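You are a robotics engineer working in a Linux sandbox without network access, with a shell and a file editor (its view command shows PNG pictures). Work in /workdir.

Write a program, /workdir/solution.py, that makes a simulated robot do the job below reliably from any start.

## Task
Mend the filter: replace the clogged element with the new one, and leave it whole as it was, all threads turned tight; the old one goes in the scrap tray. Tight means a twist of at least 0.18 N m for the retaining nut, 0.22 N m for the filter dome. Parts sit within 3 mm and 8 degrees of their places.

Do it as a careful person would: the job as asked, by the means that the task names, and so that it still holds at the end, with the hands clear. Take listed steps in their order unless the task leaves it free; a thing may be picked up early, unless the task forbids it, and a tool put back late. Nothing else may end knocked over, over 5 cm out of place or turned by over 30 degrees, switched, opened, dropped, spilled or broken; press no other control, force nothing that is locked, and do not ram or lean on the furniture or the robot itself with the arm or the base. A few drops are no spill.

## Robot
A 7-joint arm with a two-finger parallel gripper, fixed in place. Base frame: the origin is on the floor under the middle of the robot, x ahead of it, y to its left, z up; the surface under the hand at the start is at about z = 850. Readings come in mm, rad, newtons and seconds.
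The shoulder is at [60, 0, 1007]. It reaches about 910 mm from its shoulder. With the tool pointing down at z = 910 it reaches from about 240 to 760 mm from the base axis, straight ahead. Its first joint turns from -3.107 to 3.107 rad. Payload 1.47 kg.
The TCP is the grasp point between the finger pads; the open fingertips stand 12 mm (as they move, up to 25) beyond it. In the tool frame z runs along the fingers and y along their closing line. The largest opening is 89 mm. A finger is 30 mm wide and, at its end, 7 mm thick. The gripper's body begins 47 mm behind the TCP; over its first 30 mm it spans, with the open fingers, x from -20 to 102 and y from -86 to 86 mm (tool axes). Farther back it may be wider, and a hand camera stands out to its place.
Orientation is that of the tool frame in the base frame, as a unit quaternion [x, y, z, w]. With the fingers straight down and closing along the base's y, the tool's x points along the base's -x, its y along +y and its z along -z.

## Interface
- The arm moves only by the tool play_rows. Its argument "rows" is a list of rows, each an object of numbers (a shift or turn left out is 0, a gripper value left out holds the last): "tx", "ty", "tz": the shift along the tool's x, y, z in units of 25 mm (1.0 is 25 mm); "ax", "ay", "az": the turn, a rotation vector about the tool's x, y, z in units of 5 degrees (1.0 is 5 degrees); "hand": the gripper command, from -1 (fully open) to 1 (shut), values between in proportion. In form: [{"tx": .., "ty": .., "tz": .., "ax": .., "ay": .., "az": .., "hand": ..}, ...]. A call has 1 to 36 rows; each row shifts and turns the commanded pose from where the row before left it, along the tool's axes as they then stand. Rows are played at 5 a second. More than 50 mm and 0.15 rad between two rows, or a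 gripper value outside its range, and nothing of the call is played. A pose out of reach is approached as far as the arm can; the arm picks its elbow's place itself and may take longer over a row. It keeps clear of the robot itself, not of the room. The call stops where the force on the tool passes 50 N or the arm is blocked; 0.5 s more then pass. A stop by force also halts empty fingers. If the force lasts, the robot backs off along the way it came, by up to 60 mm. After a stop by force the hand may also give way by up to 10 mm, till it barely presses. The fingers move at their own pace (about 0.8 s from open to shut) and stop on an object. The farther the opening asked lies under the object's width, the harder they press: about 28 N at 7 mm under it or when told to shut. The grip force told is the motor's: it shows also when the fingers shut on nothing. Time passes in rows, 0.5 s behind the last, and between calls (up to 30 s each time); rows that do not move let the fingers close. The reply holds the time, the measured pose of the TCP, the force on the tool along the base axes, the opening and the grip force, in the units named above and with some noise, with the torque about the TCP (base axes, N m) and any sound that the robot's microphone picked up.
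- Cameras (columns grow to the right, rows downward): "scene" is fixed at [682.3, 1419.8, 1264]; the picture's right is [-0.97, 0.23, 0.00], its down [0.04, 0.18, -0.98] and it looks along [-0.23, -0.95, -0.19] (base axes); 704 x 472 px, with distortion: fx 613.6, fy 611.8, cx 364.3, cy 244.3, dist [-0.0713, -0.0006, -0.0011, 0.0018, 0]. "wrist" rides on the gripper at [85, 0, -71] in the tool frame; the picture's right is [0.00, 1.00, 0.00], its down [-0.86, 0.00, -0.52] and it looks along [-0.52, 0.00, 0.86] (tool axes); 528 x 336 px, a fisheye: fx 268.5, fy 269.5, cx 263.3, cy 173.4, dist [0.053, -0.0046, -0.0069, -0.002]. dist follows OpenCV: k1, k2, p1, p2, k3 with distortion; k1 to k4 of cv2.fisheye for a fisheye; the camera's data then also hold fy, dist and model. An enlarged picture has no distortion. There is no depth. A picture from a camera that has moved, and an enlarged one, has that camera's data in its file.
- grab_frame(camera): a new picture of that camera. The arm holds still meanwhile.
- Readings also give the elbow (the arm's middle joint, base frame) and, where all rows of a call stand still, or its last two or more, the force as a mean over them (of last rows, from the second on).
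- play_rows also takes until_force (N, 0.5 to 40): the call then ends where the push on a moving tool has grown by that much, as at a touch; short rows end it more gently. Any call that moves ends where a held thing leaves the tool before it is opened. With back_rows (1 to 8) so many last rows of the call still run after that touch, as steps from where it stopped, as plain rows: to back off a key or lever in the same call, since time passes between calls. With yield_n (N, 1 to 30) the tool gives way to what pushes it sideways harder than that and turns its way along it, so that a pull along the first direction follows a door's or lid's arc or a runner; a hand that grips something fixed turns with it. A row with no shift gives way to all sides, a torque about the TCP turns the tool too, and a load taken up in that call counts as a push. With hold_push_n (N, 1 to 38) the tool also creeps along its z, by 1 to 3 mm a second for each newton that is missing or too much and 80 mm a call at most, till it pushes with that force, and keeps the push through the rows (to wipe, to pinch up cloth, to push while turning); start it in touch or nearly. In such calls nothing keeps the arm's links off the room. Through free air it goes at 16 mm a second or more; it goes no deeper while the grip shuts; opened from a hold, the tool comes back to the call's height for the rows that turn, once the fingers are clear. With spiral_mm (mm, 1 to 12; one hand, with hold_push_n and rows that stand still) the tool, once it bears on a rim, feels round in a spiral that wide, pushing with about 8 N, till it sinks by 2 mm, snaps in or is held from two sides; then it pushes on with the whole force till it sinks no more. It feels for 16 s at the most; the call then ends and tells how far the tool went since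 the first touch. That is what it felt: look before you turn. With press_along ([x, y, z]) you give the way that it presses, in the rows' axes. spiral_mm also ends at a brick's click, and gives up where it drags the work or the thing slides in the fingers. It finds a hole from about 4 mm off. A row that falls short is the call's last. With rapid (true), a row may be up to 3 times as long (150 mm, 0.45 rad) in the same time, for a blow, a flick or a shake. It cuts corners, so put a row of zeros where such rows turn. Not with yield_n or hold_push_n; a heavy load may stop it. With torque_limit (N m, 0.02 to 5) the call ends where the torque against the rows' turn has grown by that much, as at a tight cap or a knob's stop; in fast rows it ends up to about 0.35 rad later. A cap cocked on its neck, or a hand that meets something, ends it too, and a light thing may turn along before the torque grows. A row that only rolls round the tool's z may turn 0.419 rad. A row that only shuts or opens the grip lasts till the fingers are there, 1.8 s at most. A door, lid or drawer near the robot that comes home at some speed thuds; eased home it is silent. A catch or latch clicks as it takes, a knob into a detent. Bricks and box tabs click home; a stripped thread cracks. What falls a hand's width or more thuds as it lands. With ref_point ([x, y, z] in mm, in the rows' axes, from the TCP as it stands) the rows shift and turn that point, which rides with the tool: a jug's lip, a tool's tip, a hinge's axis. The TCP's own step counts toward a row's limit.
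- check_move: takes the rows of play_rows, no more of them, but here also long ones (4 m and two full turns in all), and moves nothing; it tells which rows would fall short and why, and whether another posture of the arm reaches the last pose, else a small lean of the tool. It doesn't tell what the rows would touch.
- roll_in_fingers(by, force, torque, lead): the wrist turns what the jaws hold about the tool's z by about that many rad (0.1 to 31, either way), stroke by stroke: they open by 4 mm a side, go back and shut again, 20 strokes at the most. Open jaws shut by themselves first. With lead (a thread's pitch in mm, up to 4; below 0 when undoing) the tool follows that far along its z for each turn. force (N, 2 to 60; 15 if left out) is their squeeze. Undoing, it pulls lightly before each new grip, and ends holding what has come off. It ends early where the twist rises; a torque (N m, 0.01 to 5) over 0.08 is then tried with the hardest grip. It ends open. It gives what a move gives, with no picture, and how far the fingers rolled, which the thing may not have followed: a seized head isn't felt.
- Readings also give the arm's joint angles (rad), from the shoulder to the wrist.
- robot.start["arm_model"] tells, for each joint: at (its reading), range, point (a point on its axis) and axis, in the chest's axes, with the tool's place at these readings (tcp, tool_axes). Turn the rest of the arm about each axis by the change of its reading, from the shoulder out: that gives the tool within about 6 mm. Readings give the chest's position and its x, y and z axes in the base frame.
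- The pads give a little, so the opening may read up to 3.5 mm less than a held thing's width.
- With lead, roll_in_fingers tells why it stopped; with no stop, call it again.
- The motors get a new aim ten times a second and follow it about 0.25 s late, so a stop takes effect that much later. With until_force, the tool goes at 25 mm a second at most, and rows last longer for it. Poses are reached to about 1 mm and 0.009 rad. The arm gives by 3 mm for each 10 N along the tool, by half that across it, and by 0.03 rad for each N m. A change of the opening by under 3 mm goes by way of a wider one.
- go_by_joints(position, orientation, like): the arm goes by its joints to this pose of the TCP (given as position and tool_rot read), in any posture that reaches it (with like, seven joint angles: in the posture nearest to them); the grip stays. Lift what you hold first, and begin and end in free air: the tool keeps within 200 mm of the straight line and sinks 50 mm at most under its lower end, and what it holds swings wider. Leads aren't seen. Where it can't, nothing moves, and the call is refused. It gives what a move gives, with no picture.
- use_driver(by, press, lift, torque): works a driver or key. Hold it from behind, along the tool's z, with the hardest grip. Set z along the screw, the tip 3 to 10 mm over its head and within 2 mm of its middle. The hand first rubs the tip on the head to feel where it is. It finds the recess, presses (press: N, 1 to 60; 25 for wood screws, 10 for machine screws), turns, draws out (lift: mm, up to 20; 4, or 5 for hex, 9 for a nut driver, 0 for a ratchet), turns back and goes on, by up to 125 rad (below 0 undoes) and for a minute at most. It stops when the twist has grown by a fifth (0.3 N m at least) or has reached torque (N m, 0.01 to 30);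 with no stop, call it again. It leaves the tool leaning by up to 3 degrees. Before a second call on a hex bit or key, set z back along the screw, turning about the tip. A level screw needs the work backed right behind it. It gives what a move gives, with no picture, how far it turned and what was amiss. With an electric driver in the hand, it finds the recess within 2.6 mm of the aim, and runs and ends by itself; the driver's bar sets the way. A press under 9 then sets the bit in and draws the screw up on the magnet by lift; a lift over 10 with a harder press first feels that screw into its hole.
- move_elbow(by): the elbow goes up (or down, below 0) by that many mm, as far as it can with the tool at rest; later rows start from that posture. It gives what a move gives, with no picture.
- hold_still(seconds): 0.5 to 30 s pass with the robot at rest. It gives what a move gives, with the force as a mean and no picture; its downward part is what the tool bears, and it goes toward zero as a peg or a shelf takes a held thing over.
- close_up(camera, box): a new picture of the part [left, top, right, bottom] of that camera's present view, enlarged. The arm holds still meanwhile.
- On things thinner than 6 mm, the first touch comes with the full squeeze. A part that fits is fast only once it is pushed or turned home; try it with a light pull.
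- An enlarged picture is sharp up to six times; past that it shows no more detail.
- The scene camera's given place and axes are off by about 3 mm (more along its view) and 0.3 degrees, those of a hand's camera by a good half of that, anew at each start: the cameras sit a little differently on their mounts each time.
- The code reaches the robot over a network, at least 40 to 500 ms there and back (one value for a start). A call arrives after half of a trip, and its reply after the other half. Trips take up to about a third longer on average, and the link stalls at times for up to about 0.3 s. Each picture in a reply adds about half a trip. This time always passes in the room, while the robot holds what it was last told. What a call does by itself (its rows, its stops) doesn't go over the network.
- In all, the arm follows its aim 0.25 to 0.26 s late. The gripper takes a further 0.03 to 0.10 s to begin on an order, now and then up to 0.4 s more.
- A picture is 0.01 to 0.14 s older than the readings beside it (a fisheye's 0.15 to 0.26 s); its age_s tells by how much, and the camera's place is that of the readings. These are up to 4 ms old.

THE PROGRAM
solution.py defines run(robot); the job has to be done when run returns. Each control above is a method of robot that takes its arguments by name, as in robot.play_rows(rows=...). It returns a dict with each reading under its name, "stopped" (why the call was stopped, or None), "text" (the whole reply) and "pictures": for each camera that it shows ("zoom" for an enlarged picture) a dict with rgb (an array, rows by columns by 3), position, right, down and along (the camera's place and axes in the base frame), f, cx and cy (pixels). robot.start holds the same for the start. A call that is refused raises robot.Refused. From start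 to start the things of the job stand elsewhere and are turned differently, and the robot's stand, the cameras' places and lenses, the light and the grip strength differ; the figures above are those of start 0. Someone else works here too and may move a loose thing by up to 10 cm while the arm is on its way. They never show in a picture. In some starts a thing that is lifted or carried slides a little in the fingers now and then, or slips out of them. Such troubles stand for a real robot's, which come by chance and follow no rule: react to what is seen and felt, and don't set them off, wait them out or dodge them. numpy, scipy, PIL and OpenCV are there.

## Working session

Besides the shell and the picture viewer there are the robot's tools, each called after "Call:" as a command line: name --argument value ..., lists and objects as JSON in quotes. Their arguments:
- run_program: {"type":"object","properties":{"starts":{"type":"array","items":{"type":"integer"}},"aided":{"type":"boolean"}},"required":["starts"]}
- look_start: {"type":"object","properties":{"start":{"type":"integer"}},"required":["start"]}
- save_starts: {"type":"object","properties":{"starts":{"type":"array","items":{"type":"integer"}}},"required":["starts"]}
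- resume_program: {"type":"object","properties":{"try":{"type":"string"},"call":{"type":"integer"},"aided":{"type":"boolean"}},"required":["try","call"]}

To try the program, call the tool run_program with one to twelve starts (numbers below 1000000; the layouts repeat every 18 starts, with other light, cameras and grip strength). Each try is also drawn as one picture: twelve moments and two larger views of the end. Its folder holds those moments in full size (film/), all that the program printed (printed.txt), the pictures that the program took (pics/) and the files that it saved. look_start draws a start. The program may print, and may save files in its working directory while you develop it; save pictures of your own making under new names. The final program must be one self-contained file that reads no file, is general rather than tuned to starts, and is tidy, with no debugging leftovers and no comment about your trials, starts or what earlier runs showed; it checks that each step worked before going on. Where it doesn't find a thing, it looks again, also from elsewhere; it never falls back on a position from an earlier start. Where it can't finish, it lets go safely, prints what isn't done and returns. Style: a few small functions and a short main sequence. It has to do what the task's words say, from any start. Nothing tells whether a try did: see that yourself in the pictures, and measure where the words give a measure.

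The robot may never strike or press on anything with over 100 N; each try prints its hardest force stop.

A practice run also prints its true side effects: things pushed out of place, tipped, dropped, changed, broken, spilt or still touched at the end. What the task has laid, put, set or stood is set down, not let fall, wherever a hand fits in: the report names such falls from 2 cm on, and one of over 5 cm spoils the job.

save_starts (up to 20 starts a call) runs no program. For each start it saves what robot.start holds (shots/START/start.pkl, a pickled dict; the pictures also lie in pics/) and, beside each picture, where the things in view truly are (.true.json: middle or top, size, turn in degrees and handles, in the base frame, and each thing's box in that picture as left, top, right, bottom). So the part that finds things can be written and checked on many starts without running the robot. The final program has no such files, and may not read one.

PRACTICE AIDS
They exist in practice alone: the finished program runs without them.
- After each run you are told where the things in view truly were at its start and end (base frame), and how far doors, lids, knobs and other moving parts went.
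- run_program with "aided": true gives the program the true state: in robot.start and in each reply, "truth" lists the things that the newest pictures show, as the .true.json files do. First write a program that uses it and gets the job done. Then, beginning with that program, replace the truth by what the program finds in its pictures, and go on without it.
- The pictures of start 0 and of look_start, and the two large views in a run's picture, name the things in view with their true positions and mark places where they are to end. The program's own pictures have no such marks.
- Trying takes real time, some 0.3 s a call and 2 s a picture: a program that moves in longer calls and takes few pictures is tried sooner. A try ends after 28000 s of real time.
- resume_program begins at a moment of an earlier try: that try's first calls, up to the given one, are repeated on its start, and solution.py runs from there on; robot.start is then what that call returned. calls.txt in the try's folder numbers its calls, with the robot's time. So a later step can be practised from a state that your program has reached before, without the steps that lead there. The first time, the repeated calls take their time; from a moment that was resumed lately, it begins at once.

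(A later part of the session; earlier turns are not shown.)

View /workdir/m_w0.png

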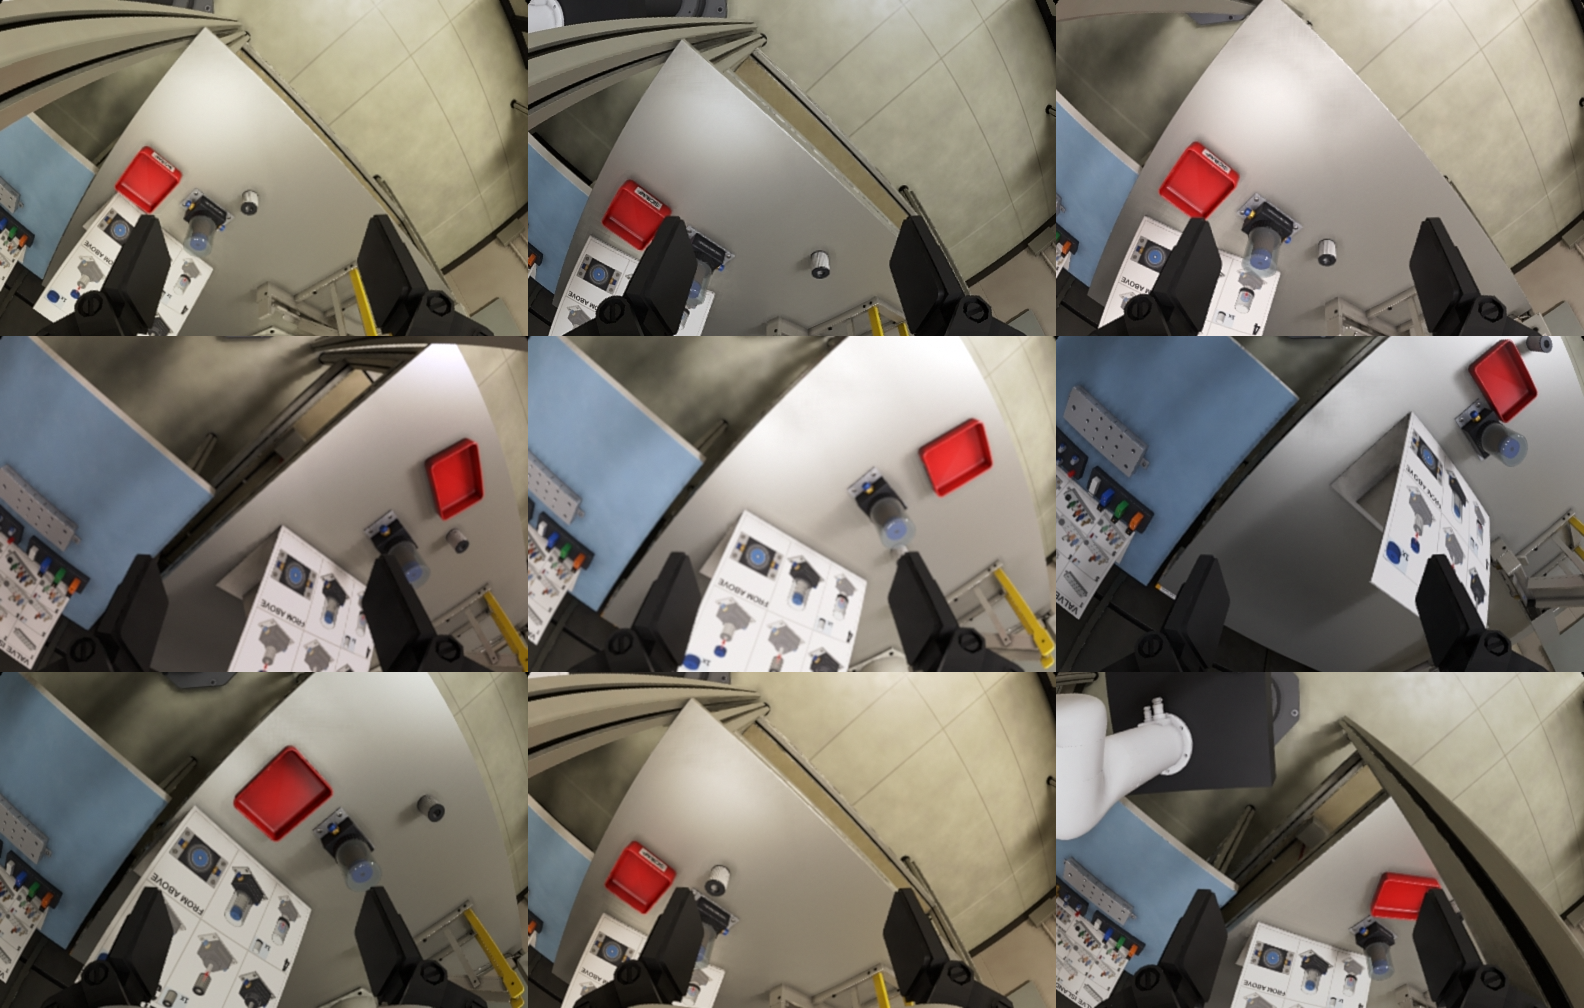

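View /workdir/m_s0.png

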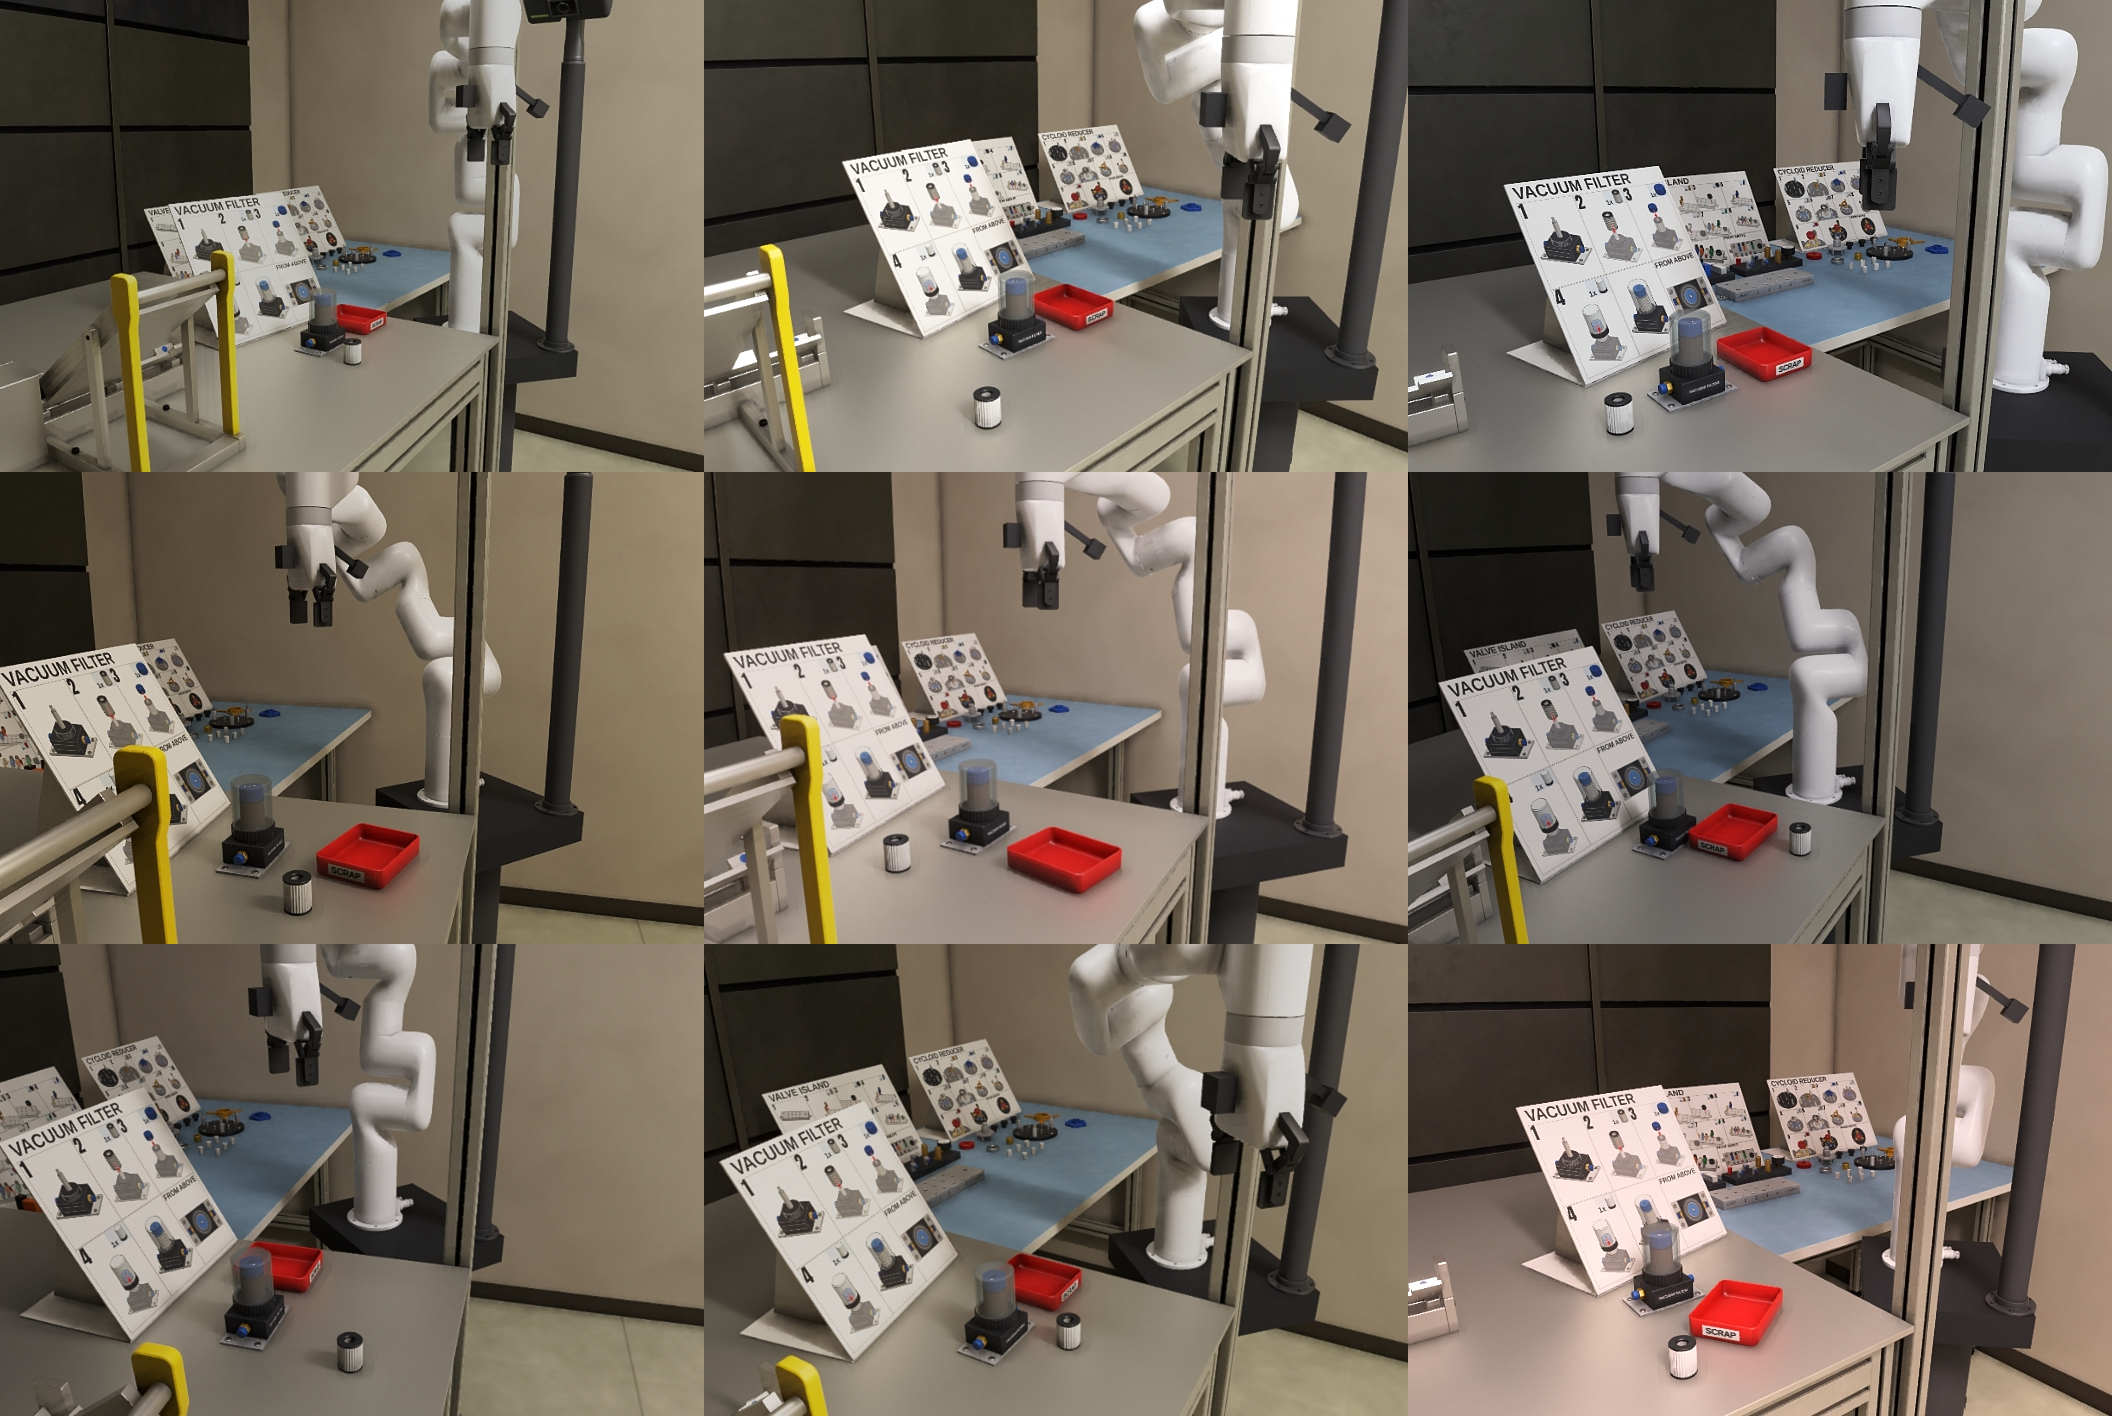

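View /workdir/m_w1.png

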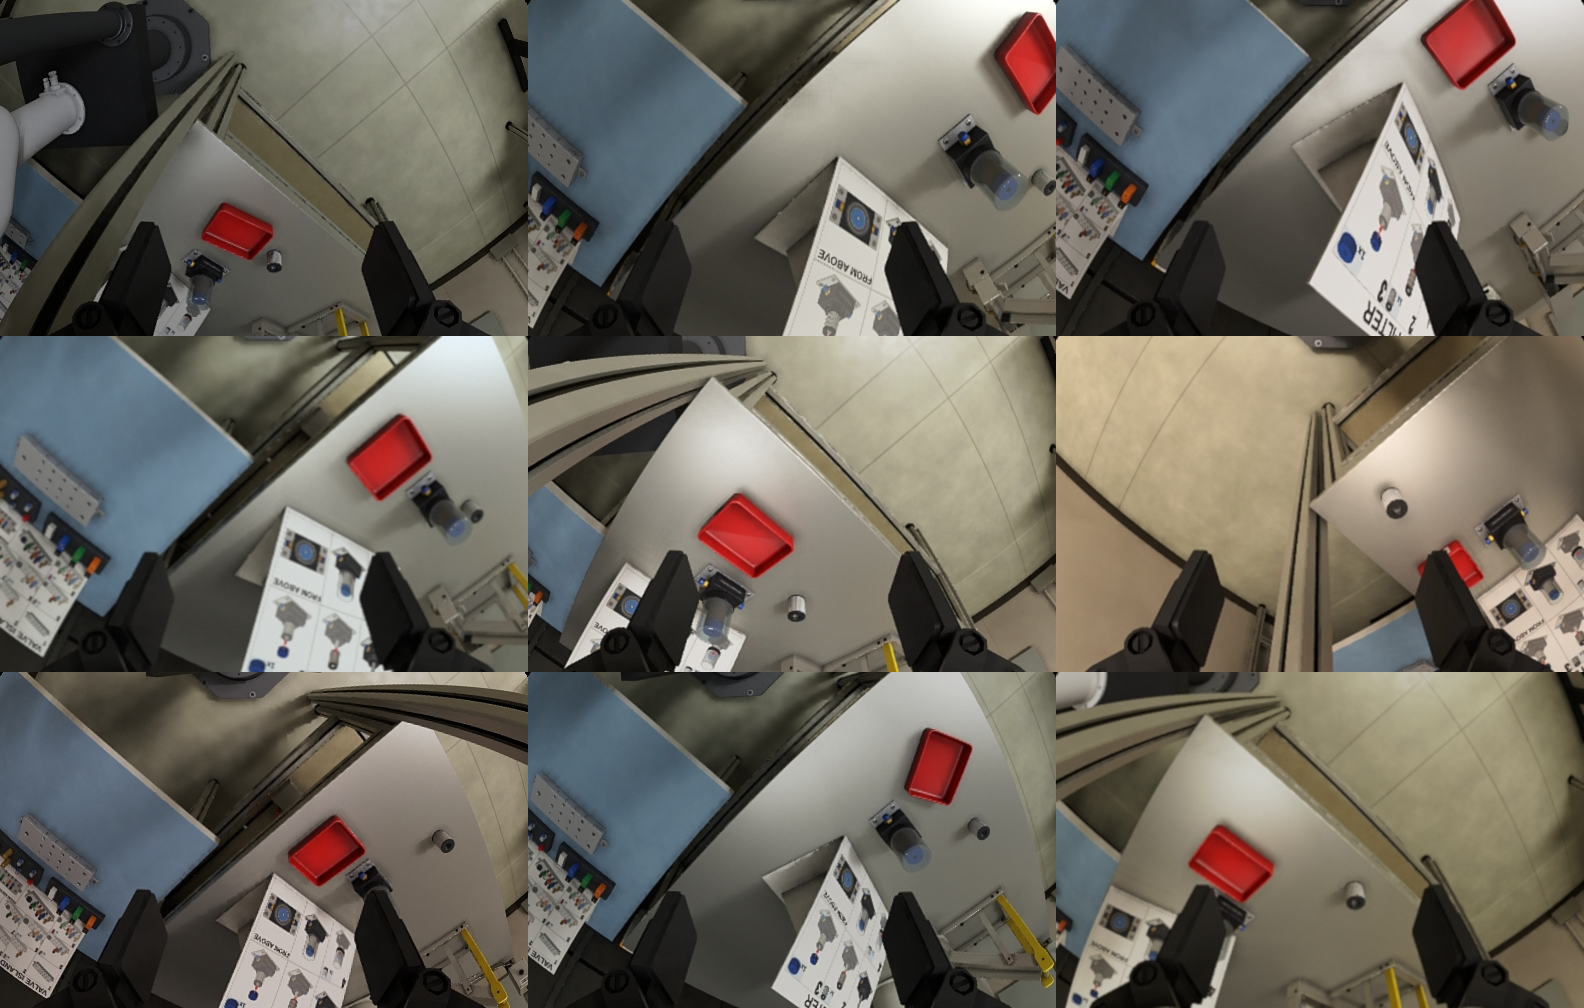

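View /workdir/m_s1.png

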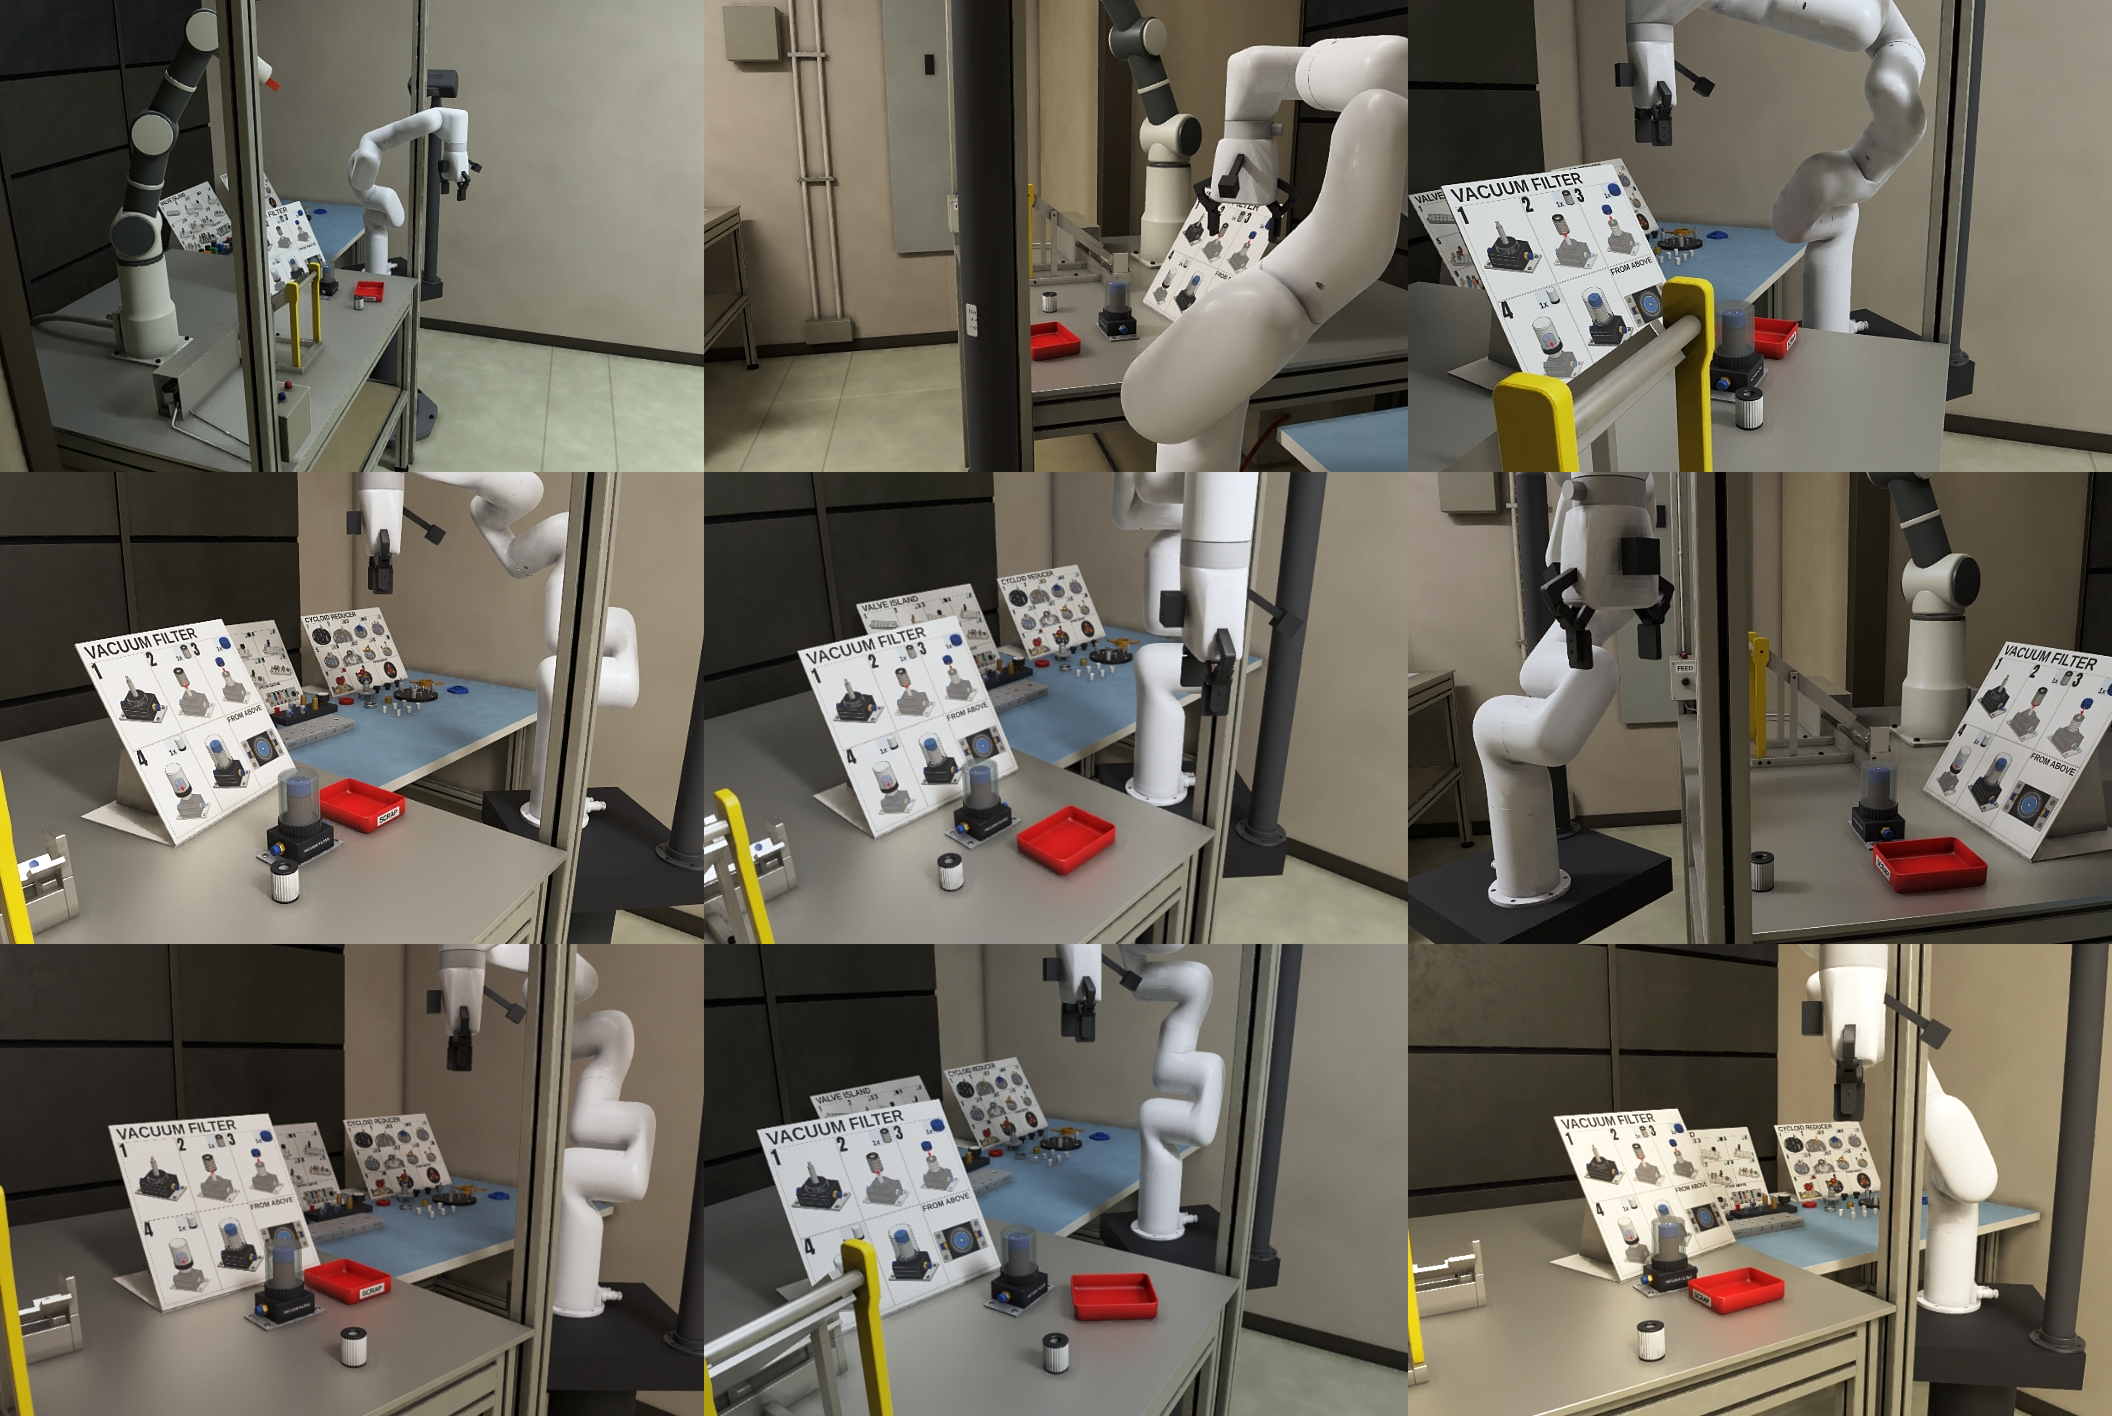

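Call:
save_starts --starts '[18,19,20,21,22,23,24,25,26,27,28,29,30,31,32,33,34,35]'

```text
shots/18: start.pkl, pics/000_scene.true.json, pics/000_wrist.true.json
shots/19: start.pkl, pics/000_scene.true.json, pics/000_wrist.true.json
shots/20: start.pkl, pics/000_scene.true.json, pics/000_wrist.true.json
shots/21: start.pkl, pics/000_scene.true.json, pics/000_wrist.true.json
shots/22: start.pkl, pics/000_scene.true.json, pics/000_wrist.true.json
shots/23: start.pkl, pics/000_scene.true.json, pics/000_wrist.true.json
shots/24: start.pkl, pics/000_scene.true.json, pics/000_wrist.true.json
shots/25: start.pkl, pics/000_scene.true.json, pics/000_wrist.true.json
shots/26: start.pkl, pics/000_scene.true.json, pics/000_wrist.true.json
shots/27: start.pkl, pics/000_scene.true.json, pics/000_wrist.true.json
shots/28: start.pkl, pics/000_scene.true.json, pics/000_wrist.true.json
shots/29: start.pkl, pics/000_scene.true.json, pics/000_wrist.true.json
shots/30: start.pkl, pics/000_scene.true.json, pics/000_wrist.true.json
shots/31: start.pkl, pics/000_scene.true.json, pics/000_wrist.true.json
shots/32: start.pkl, pics/000_scene.true.json, pics/000_wrist.true.json
shots/33: start.pkl, pics/000_scene.true.json, pics/000_wrist.true.json
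shots/34: start.pkl, pics/000_scene.true.json, pics/000_wrist.true.json
shots/35: start.pkl, pics/000_scene.true.json, pics/000_wrist.true.json
```

```bash
cd /workdir; python3 -c "
import pickle,json
import numpy as np, cv2
for s0 in range(18):
  for s in (s0,s0+18):
    d=pickle.load(open(f'shots/{s}/start.pkl','rb'))
    t=json.load(open(f'shots/{s}/pics/000_scene.true.json'))['things']+json.load(open(f'shots/{s}/pics/000_wrist.true.json'))['things']
    t={x['name']:x.get('centre',x.get('top')) for x in t}
    print(s,d['position'],d['pictures']['scene']['position'],d['pictures']['wrist']['f'],[t.get(k) for k in ['new element','filter dome','vac scrap','leaflet']])
"
```

```text
0 [226.3, 443.5, 1214.6] [ 682.3 1419.8 1264. ] 268.5 [[459.0, 417.0, 870.0], [495.0, 325.0, 922.0], [414.0, 216.0, 854.0], None]
18 [179.5, 481.3, 1227.9] [ 832.2 1348.  1335.7] 268.5 [[459.0, 417.0, 870.0], [495.0, 325.0, 922.0], [414.0, 216.0, 854.0], None]
1 [214.1, 489.3, 1115.4] [ 413.  1172.5 1270.4] 268.5 [[513.0, 539.0, 870.0], [495.0, 325.0, 922.0], [414.0, 216.0, 854.0], None]
19 [412.0, 206.6, 1174.1] [ 244.3 1121.7 1359.6] 268.5 [[513.0, 539.0, 870.0], [495.0, 325.0, 922.0], [414.0, 216.0, 854.0], [642.0, 141.0, 983.0]]
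2 [341.7, 410.2, 1136.5] [ 383.1 1048.  1224.3] 268.5 [[629.0, 427.0, 870.0], [566.0, 325.0, 922.0], [484.0, 216.0, 854.0], None]
20 [389.7, 365.0, 1146.8] [ 349.9 1042.7 1218.4] 268.5 [[629.0, 427.0, 870.0], [566.0, 325.0, 922.0], [484.0, 216.0, 854.0], [723.0, 154.0, 983.0]]
3 [405.5, 57.8, 1149.2] [ 836.6  995.2 1204.2] 268.5 [[602.0, 435.0, 870.0], [601.0, 290.0, 922.0], [477.0, 380.0, 854.0], [741.0, 140.0, 983.0]]
21 [375.3, 112.2, 1137.9] [ 406.1 1062.9 1352.4] 268.5 [[602.0, 435.0, 870.0], [601.0, 290.0, 922.0], [477.0, 380.0, 854.0], [741.0, 140.0, 983.0]]
4 [434.7, 105.8, 1176.2] [ 693.1 1057.8 1203.3] 268.5 [[683.0, 319.0, 870.0], [566.0, 255.0, 922.0], [480.0, 381.0, 854.0], [753.0, 88.0, 983.0]]
22 [299.7, 391.4, 1114.9] [ 778.9 1367.5 1519. ] 268.5 [[683.0, 319.0, 870.0], [566.0, 255.0, 922.0], [480.0, 381.0, 854.0], None]
5 [411.9, 35.0, 1218.1] [ 524.8 1169.2 1301. ] 268.5 [[244.0, 415.0, 870.0], [424.0, 325.0, 922.0], [327.0, 350.0, 854.0], [574.0, 227.0, 983.0]]
23 [165.8, 274.0, 1233.5] [ 364.  1163.7 1352.9] 268.5 [[244.0, 415.0, 870.0], [424.0, 325.0, 922.0], [327.0, 350.0, 854.0], None]
6 [362.0, 258.4, 1162.2] [ 725.1 1066.6 1348.3] 268.5 [[425.0, 534.0, 870.0], [495.0, 396.0, 922.0], [414.0, 286.0, 854.0], [608.0, 182.0, 983.0]]
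24 [389.1, 250.7, 1230.1] [ 638.8 1116.5 1342.7] 268.5 [[425.0, 534.0, 870.0], [495.0, 396.0, 922.0], [414.0, 286.0, 854.0], [608.0, 182.0, 983.0]]
7 [235.9, 479.3, 1115.6] [ 599.8 1018.9 1364.7] 268.5 [[405.0, 364.0, 870.0], [495.0, 325.0, 922.0], [414.0, 216.0, 854.0], None]
25 [351.5, 300.9, 1139.4] [ 541.5 1037.  1356. ] 268.5 [[405.0, 364.0, 870.0], [495.0, 325.0, 922.0], [414.0, 216.0, 854.0], [681.0, 149.0, 983.0]]
8 [80.0, 310.4, 1173.2] [ 204.3 1174.5 1260.5] 268.5 [[383.0, 603.0, 870.0], [460.0, 431.0, 922.0], [342.0, 477.0, 854.0], None]
26 [265.4, 321.5, 1212.0] [ 141.4 1222.5 1253.8] 268.5 [[383.0, 602.0, 870.0], [460.0, 431.0, 922.0], [342.0, 477.0, 854.0], [572.0, 268.0, 983.0]]
9 [10.3, 463.0, 1190.8] [1192.4 2136.6 1714.6] 268.5 [[383.0, 485.0, 870.0], [424.0, 325.0, 922.0], [302.0, 409.0, 854.0], None]
27 [382.6, 83.9, 1177.5] [ 959.7  838.7 1243. ] 268.5 [[383.0, 485.0, 870.0], [424.0, 325.0, 922.0], [302.0, 409.0, 854.0], [524.0, 161.0, 983.0]]
10 [428.0, 64.4, 1096.0] [-558.7 -204.7 1283.8] 268.5 [[539.0, 516.0, 870.0], [495.0, 325.0, 922.0], [349.0, 400.0, 854.0], [672.0, 183.0, 983.0]]
28 [341.7, 410.5, 1146.9] [ 328.9 1193.6 1287.5] 268.5 [[539.0, 516.0, 870.0], [495.0, 325.0, 922.0], [349.0, 400.0, 854.0], [672.0, 183.0, 983.0]]
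11 [390.6, -28.6, 1158.1] [ 692.8  969.1 1218.9] 268.5 [[417.0, 391.0, 870.0], [389.0, 290.0, 922.0], [308.0, 180.0, 854.0], [558.0, 90.0, 983.0]]
29 [442.4, -21.6, 1179.1] [ 576.8 1340.2 1460.5] 268.5 [[417.0, 391.0, 870.0], [389.0, 290.0, 922.0], [308.0, 180.0, 854.0], [558.0, 90.0, 983.0]]
12 [397.6, -20.2, 1175.8] [ 501.   984.6 1242.1] 268.5 [[545.0, 394.0, 870.0], [530.0, 290.0, 922.0], [449.0, 180.0, 854.0], [703.0, 97.0, 983.0]]
30 [307.1, 220.9, 1179.9] [ 486.  1365.5 1350.2] 268.5 [[545.0, 394.0, 870.0], [530.0, 290.0, 922.0], [449.0, 180.0, 854.0], None]
13 [103.7, 417.8, 1115.0] [ 310.7 1098.3 1365.7] 268.5 [[423.0, 425.0, 870.0], [389.0, 290.0, 922.0], [264.0, 348.0, 854.0], None]
31 [117.2, 403.2, 1210.1] [ 697.5 1008.3 1282.7] 268.5 [[423.0, 425.0, 870.0], [389.0, 290.0, 922.0], [264.0, 348.0, 854.0], None]
14 [366.6, -54.5, 1141.7] [ 886.3 -500.1 1207.7] 268.5 [[476.0, 56.0, 870.0], [523.0, 283.0, 922.0], None, None]
32 [402.4, 228.2, 1229.6] [-311.2  304.4 1312.7] 268.5 [[476.0, 56.0, 870.0], [523.0, 283.0, 922.0], [633.0, 202.0, 854.0], None]
15 [305.5, 97.1, 1209.2] [ 400.9 1157.1 1215.5] 268.5 [[455.0, 461.0, 870.0], [566.0, 325.0, 922.0], [484.0, 216.0, 854.0], None]
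33 [385.6, 69.3, 1167.3] [ 427.8 1110.3 1374.1] 268.5 [[455.0, 461.0, 870.0], [566.0, 325.0, 922.0], [484.0, 216.0, 854.0], [712.0, 163.0, 983.0]]
16 [318.7, 227.7, 1223.0] [ 588.1 1247.  1313.7] 268.5 [[446.0, 615.0, 870.0], [460.0, 431.0, 922.0], [331.0, 487.0, 854.0], None]
34 [71.9, 312.1, 1200.3] [ 572.  1210.  1386.3] 268.5 [[446.0, 615.0, 870.0], [460.0, 431.0, 922.0], [331.0, 486.0, 854.0], None]
17 [246.8, 473.4, 1144.9] [ 228.2 1187.2 1179.3] 268.5 [[473.0, 535.0, 870.0], [530.0, 290.0, 922.0], [414.0, 327.0, 854.0], None]
35 [356.1, 47.4, 1155.8] [ 298.5 1113.5 1300.8] 268.5 [[473.0, 535.0, 870.0], [530.0, 290.0, 922.0], [414.0, 327.0, 854.0], [633.0, 117.0, 983.0]]
```

```bash
mkdir -p /workdir/dev; cd /workdir/dev; cat > cam.py <<'E'
import numpy as np, cv2, pickle, json
def axes(p): return np.array([p['right'],p['down'],p['along']],float)
def project(p,P):
    P=np.asarray(P,float); c=(P-np.asarray(p['position']))@axes(p).T
    x,y,z=c[...,0],c[...,1],c[...,2]
    m=p.get('model'); k=p.get('dist')
    if m=='fisheye':
        r=np.hypot(x,y)+1e-9; t=np.arctan2(r,z)
        td=t*(1+k[0]*t**2+k[1]*t**4+k[2]*t**6+k[3]*t**8); u=x/r*td; v=y/r*td
    else:
        z=np.maximum(z,1e-6); u=x/z; v=y/z
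        if m=='radial':
            r2=u*u+v*v; g=1+k[0]*r2+k[1]*r2**2+k[4]*r2**3
            u,v=u*g+2*k[2]*u*v+k[3]*(r2+2*u*u), v*g+k[2]*(r2+2*v*v)+2*k[3]*u*v
    return np.stack([p['cx']+p['f']*u,p['cy']+p.get('fy',p['f'])*v],-1)
def ray(p,uv):
    uv=np.asarray(uv,float); sh=uv.shape[:-1]; uv=uv.reshape(-1,2)
    u=(uv[:,0]-p['cx'])/p['f']; v=(uv[:,1]-p['cy'])/p.get('fy',p['f'])
    m=p.get('model'); k=p.get('dist')
    if m=='fisheye':
        td=np.hypot(u,v)+1e-9; t=td.copy()
        for _ in range(10): t=td/(1+k[0]*t**2+k[1]*t**4+k[2]*t**6+k[3]*t**8)
        d=np.stack([u/td*np.sin(t),v/td*np.sin(t),np.cos(t)],-1)
    else:
        if m=='radial':
            q=cv2.undistortPoints(np.stack([u,v],-1)[:,None],np.eye(3),np.array(k,float))[:,0]; u,v=q[:,0],q[:,1]
        d=np.stack([u,v,np.ones_like(u)],-1); d/=np.linalg.norm(d,axis=1,keepdims=True)
    return (d@axes(p)).reshape(*sh,3)
def onplane(p,uv,z):
    d=ray(p,uv); o=np.asarray(p['position']); return o+d*((z-o[2])/d[...,2])[...,None]
def ortho(p,z,x0,x1,y0,y1,res):
    xs=np.arange(x1,x0,-res); ys=np.arange(y1,y0,-res)
    X,Y=np.meshgrid(xs,ys,indexing='ij'); uv=project(p,np.stack([X,Y,np.full_like(X,z,dtype=float)],-1)).astype(np.float32)
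    return cv2.remap(p['rgb'],uv[...,0],uv[...,1],cv2.INTER_LINEAR)
def start(s): return pickle.load(open(f'/workdir/shots/{s}/start.pkl','rb'))
def truth(s):
    t={}
    for q in (s%18,s%18+18,s):
        for c in('scene','wrist'):
            try:
                for x in json.load(open(f'/workdir/shots/{q}/pics/000_{c}.true.json'))['things']: t[x['name']]=x
            except FileNotFoundError: pass
    return t
def loadpic(path):
    p=json.load(open(path.replace('.png','.json'))); p['rgb']=cv2.imread(path)[...,::-1].copy()
    for k in('position','right','down','along'): p[k]=np.array(p[k])
    return p
def mont(L,n):
    h=max(a.shape[0] for a in L); w=max(a.shape[1] for a in L)
    L=[np.pad(a,((0,h-a.shape[0]),(0,w-a.shape[1]),(0,0))) for a in L]
    while len(L)%n: L.append(np.zeros_like(L[0]))
    return np.vstack([np.hstack(L[i:i+n]) for i in range(0,len(L),n)])
def save(name,rgb): cv2.imwrite(name,np.ascontiguousarray(rgb[...,::-1]))
E
python3 -c "
from cam import *
L=[]
for s in range(18):
    a=[]
    for q in (s,s+18):
        d=start(q); a.append(ortho(d['pictures']['wrist'],850,-100,900,-200,800,3.).astype(float))
    im=np.where((a[0].sum(2)>0)[...,None]&(a[1].sum(2)>0)[...,None],(a[0]+a[1])/2,a[0]+a[1]).astype(np.uint8)
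    for g in range(-100,900,100):
        cv2.line(im,(0,int((900-g)/3)),(400,int((900-g)/3)),(0,160,0) if g else (0,255,255),1)
        cv2.line(im,(int((800-g)/3),0),(int((800-g)/3),400),(0,160,0) if g else (0,255,255),1)
    cv2.putText(im,str(s),(5,20),0,0.7,(255,255,0),2)
    L.append(im)
save('o.png',mont(L,6))
"
```

```text
(no output)
```

View /workdir/dev/o.png

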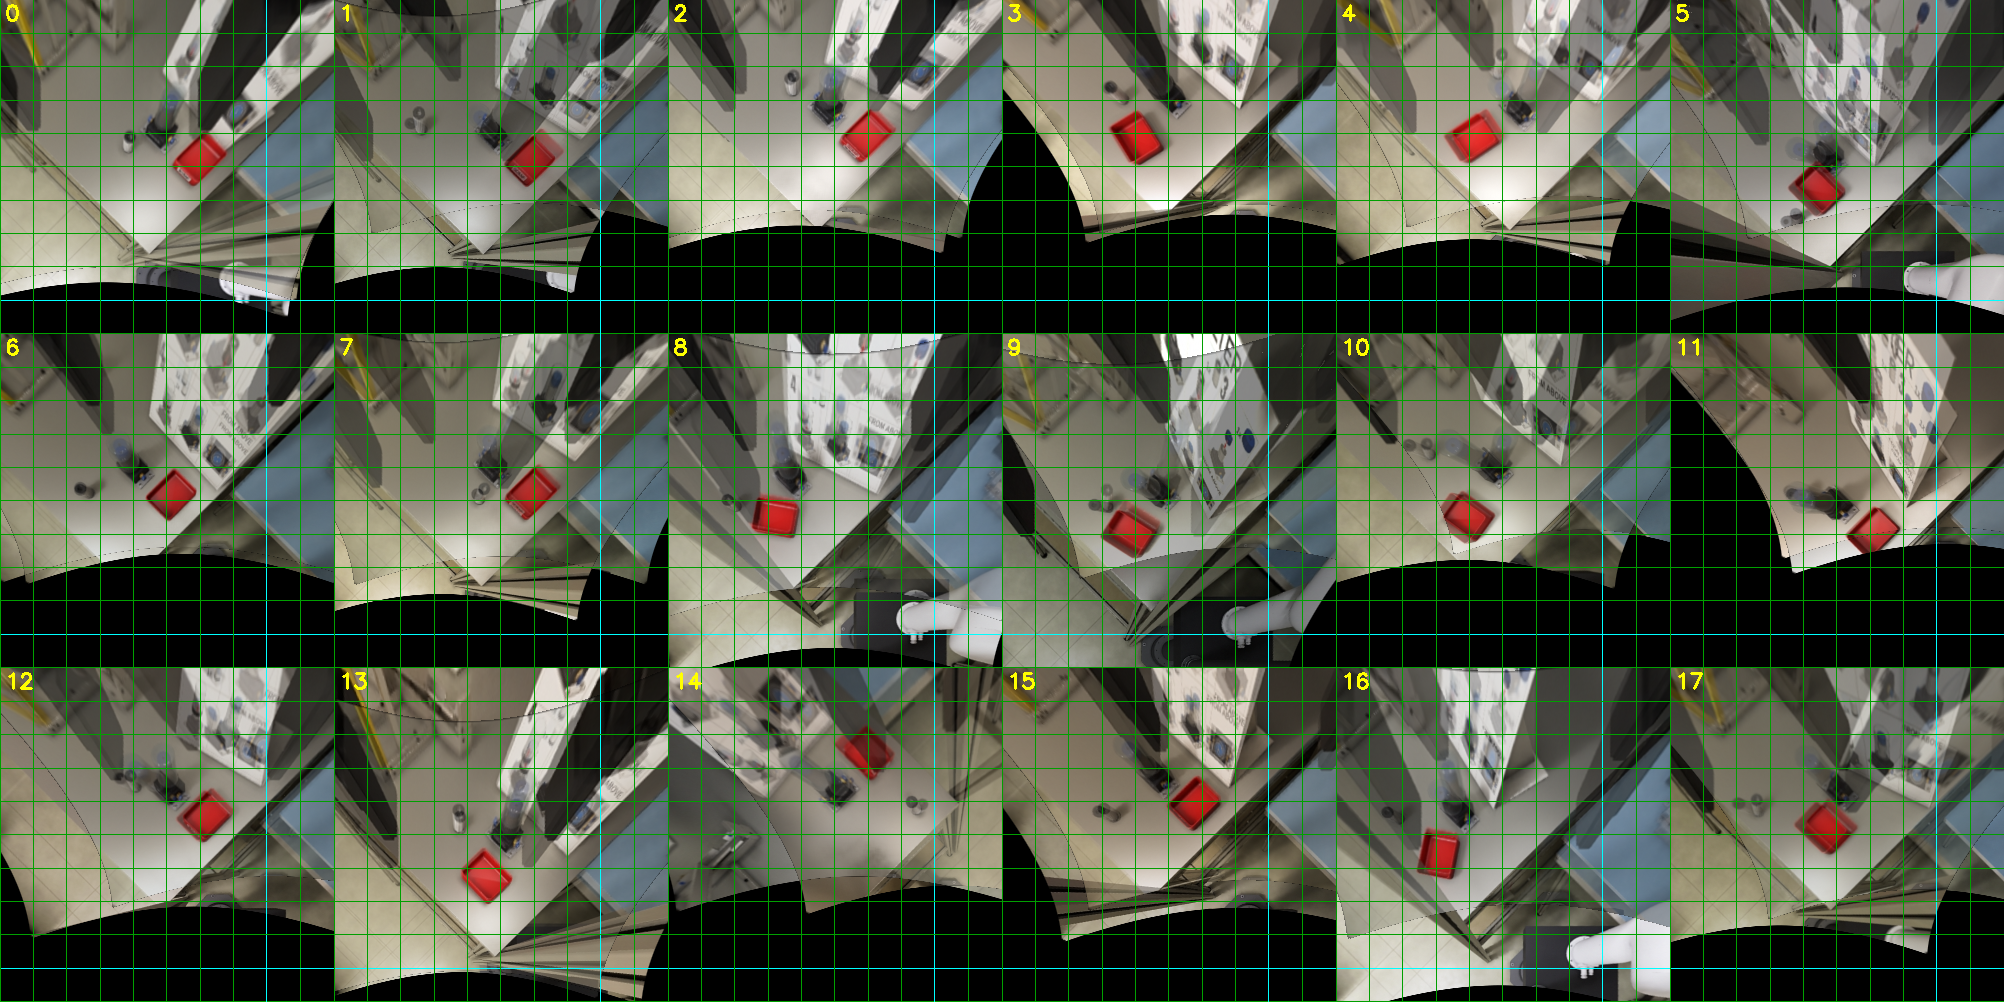

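```bash
cd /workdir/dev; cat > base.py <<'E'
import numpy as np, cv2, time, pickle
from scipy.spatial.transform import Rotation as Rot
def down(yaw):
    """yaw: azimuth of the tool's x (camera side)"""
    c,s=np.cos(yaw),np.sin(yaw)
    return Rot.from_matrix(np.array([[c,s,0],[s,-c,0],[0,0,-1]]).T)
class Arm:
    def __init__(s,robot): s.r=robot; s.last=robot.start
    def do(s,name,**k):
        r=getattr(s.r,name)(**k)
        if 'position' in r: s.last=r
        print('>>',name,{a:b for a,b in k.items() if a!='rows'},len(k.get('rows',[])),'|',r['text'].replace('\n',' ; ').split('; chest position')[0], '|', r['text'].split('\n')[-1][:300] if 'chest axes' not in r['text'].split('\n')[-1] else '', r['stopped'], list(r.get('pictures',{})))
        return r
    @property
    def p(s): return np.array(s.last['position'])
    @property
    def R(s): return Rot.from_quat(s.last['tool_rot'])
    def rows(s,p,R,step=30,turn=.14,hand=None):
        p0,R0=s.p,s.R; d=np.array(p)-p0; w=(R0.inv()*R).as_rotvec()
        n=int(max(1,np.ceil(np.linalg.norm(d)/step),np.ceil(np.linalg.norm(w)/turn)))
        out=[]
        for i in range(n):
            t=(R0*Rot.from_rotvec(w*i/n)).inv().apply(d/n)/25; a=np.degrees(w/n)/5
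            r=dict(tx=t[0],ty=t[1],tz=t[2],ax=a[0],ay=a[1],az=a[2]); r={k:float(v) for k,v in r.items()}
            if hand is not None: r['hand']=hand
            out.append(r)
        return out
    def move(s,p,R=None,step=30,hand=None,**k):
        rows=s.rows(p,R if R is not None else s.R,step,hand=hand)
        for i in range(0,len(rows),36): r=s.do('play_rows',rows=rows[i:i+36],**k)
        return r
    def grip(s,mm): return s.do('play_rows',rows=[dict(hand=float(np.clip(1-2*mm/89,-1,1)))])
E
cat base.py cam.py > ../solution.py; cat >> ../solution.py <<'E'
def zoom(a,P,half):
    pic=a.do('grab_frame',camera='wrist')['pictures']['wrist']
    u,v=project(pic,P)
    return a.do('close_up',camera='wrist',box=[int(u-half),int(v-half),int(u+half),int(v+half)])
def run(robot):
    a=Arm(robot)
    print(robot.start['truth'])
    T=robot.start['truth']
    F=np.array([566,325,0.])
    a.do('close_up',camera='scene',box=[80,150,340,400])
    a.move([400,380,1150],down(np.pi))
    a.move(F+[0,0,1100],down(np.pi))
    zoom(a,F+[0,0,920],70)
    a.move(F+[0,0,1010],down(np.pi))
    r=zoom(a,F+[0,0,920],90)
    print({k:(v if k!='rgb' else v.shape) for k,v in r['pictures']['zoom'].items()})
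    print(r['text']); print(r.keys())
    a.do('close_up',camera='scene',box=[220,290,340,420])
    a.move(F+[85,0,1050],down(np.pi))
    zoom(a,F+[0,0,920],60)
E
```

```text
(no output)
```

Call:
run_program --starts '[2]' --aided true

```text
start 2: the program crashed; ended at 8 s after 12 calls; force stops 0; side effects: none; picture: runs/003_start2/film.png
truly, at the start (base frame, mm): new element middle [629.0, 427.0, 870.0], turned 125.0 degrees; retaining nut middle [566.0, 325.0, 943.0], turned -135.0 degrees; filter dome middle [566.0, 325.0, 922.0], turned -135.0 degrees; clogged element middle [566.0, 325.0, 916.0], turned -135.0 degrees; vac scrap top [484.0, 216.0, 854.0], turned -135.0 degrees; scrap tray middle [484.0, 216.0, 864.0], turned -135.0 degrees
truly, at the end (base frame, mm): new element middle [629.0, 427.0, 870.0], turned 125.0 degrees; retaining nut middle [566.0, 325.0, 943.0], turned -135.0 degrees; filter dome middle [566.0, 325.0, 922.0], turned -135.0 degrees; clogged element middle [566.0, 325.0, 916.0], turned -135.0 degrees; vac scrap top [484.0, 216.0, 854.0], turned -135.0 degrees; leaflet middle [723.0, 155.0, 983.0], turned -119.0 degrees; scrap tray middle [484.0, 216.0, 864.0], turned -135.0 degrees
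; wrist_torque: [0.02, 0.01, 0.0] ; opening: 88.8 ; gripper_force: 0.3 ; joint angles: [0.672, 0.449, -0.14, 1.325, 0.061, 1.372, -2.608] ; elbow: [198.4, 107.4, 1248.8] ; joints allow a turn about the tool's z of: [6.109, -0.524]  |  None []
>> grab_frame {'camera': 'wrist'} 0 | taken | taken None ['wrist']
>> close_up {'camera': 'wrist', 'box': [175, 69, 355, 249]} 0 | 2.71 times; it has an f, cx and cy of its own | 2.71 times; it has an f, cx and cy of its own None ['zoom']
{'position': array([ 480.9,  323.2, 1079. ]), 'right': array([-7.e-04,  1.e+00,  3.e-04]), 'down': array([8.560e-01, 5.000e-04, 5.171e-01]), 'along': array([ 5.171e-01,  6.000e-04, -8.560e-01]), 'f': 728.8, 'cx': 258.3, 'cy': 308.3, 'age_s': 0.206, 'rgb': (528, 528, 3)}
2.71 times; it has an f, cx and cy of its own
dict_keys(['stopped', 'text', '2.71 times; it has an f, cx and cy of its own', 'truth', 'pictures'])
>> close_up {'camera': 'scene', 'box': [220, 290, 340, 420]} 0 | 3.57 times; it has an f, cx and cy of its own | 3.57 times; it has an f, cx and cy of its own None ['zoom']
>> play_rows {} 4 | t: 7.4 ; position: [635.3, 325.2, 1040.4] ; tool_rot: [0.0, 1.0, 0.0, 0.0] ; force: [0.4, 0.0, 0.1] ; wrist_torque: [0.0, -0.03, 0.01] ; opening: 88.8 ; gripper_force: 0.1 ; joint angles: [0.545, 0.909, -0.115, 0.471, 0.093, 1.765, -2.651] ; elbow: [286.6, 132.5, 1144.5] ; out of reach, approached as far as the arm can: row 4 (row 4: the arm is stretched; short by 17.0 mm and 0.0 rad) ; joints allow a turn about the tool's z of: [5.76, -0.349]  |  None []
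>> grab_frame {'camera': 'wrist'} 0 | taken | taken None ['wrist']
Traceback (most recent call last):
  File "solution.py", line 105, in run
    zoom(a,F+[0,0,920],60)
    ~~~~^^^^^^^^^^^^^^^^^^
  File "solution.py", line 89, in zoom
    return a.do('close_up',camera='wrist',box=[int(u-half),int(v-half),int(u+half),int(v+half)])
           ~~~~^^^^^^^^^^^^^^^^^^^^^^^^^^^^^^^^^^^^^^^^^^^^^^^^^^^^^^^^^^^^^^^^^^^^^^^^^^^^^^^^^
  File "solution.py", line 10, in do
    r=getattr(s.r,name)(**k)
Refused: -11 is not a number from 0 to 336
```

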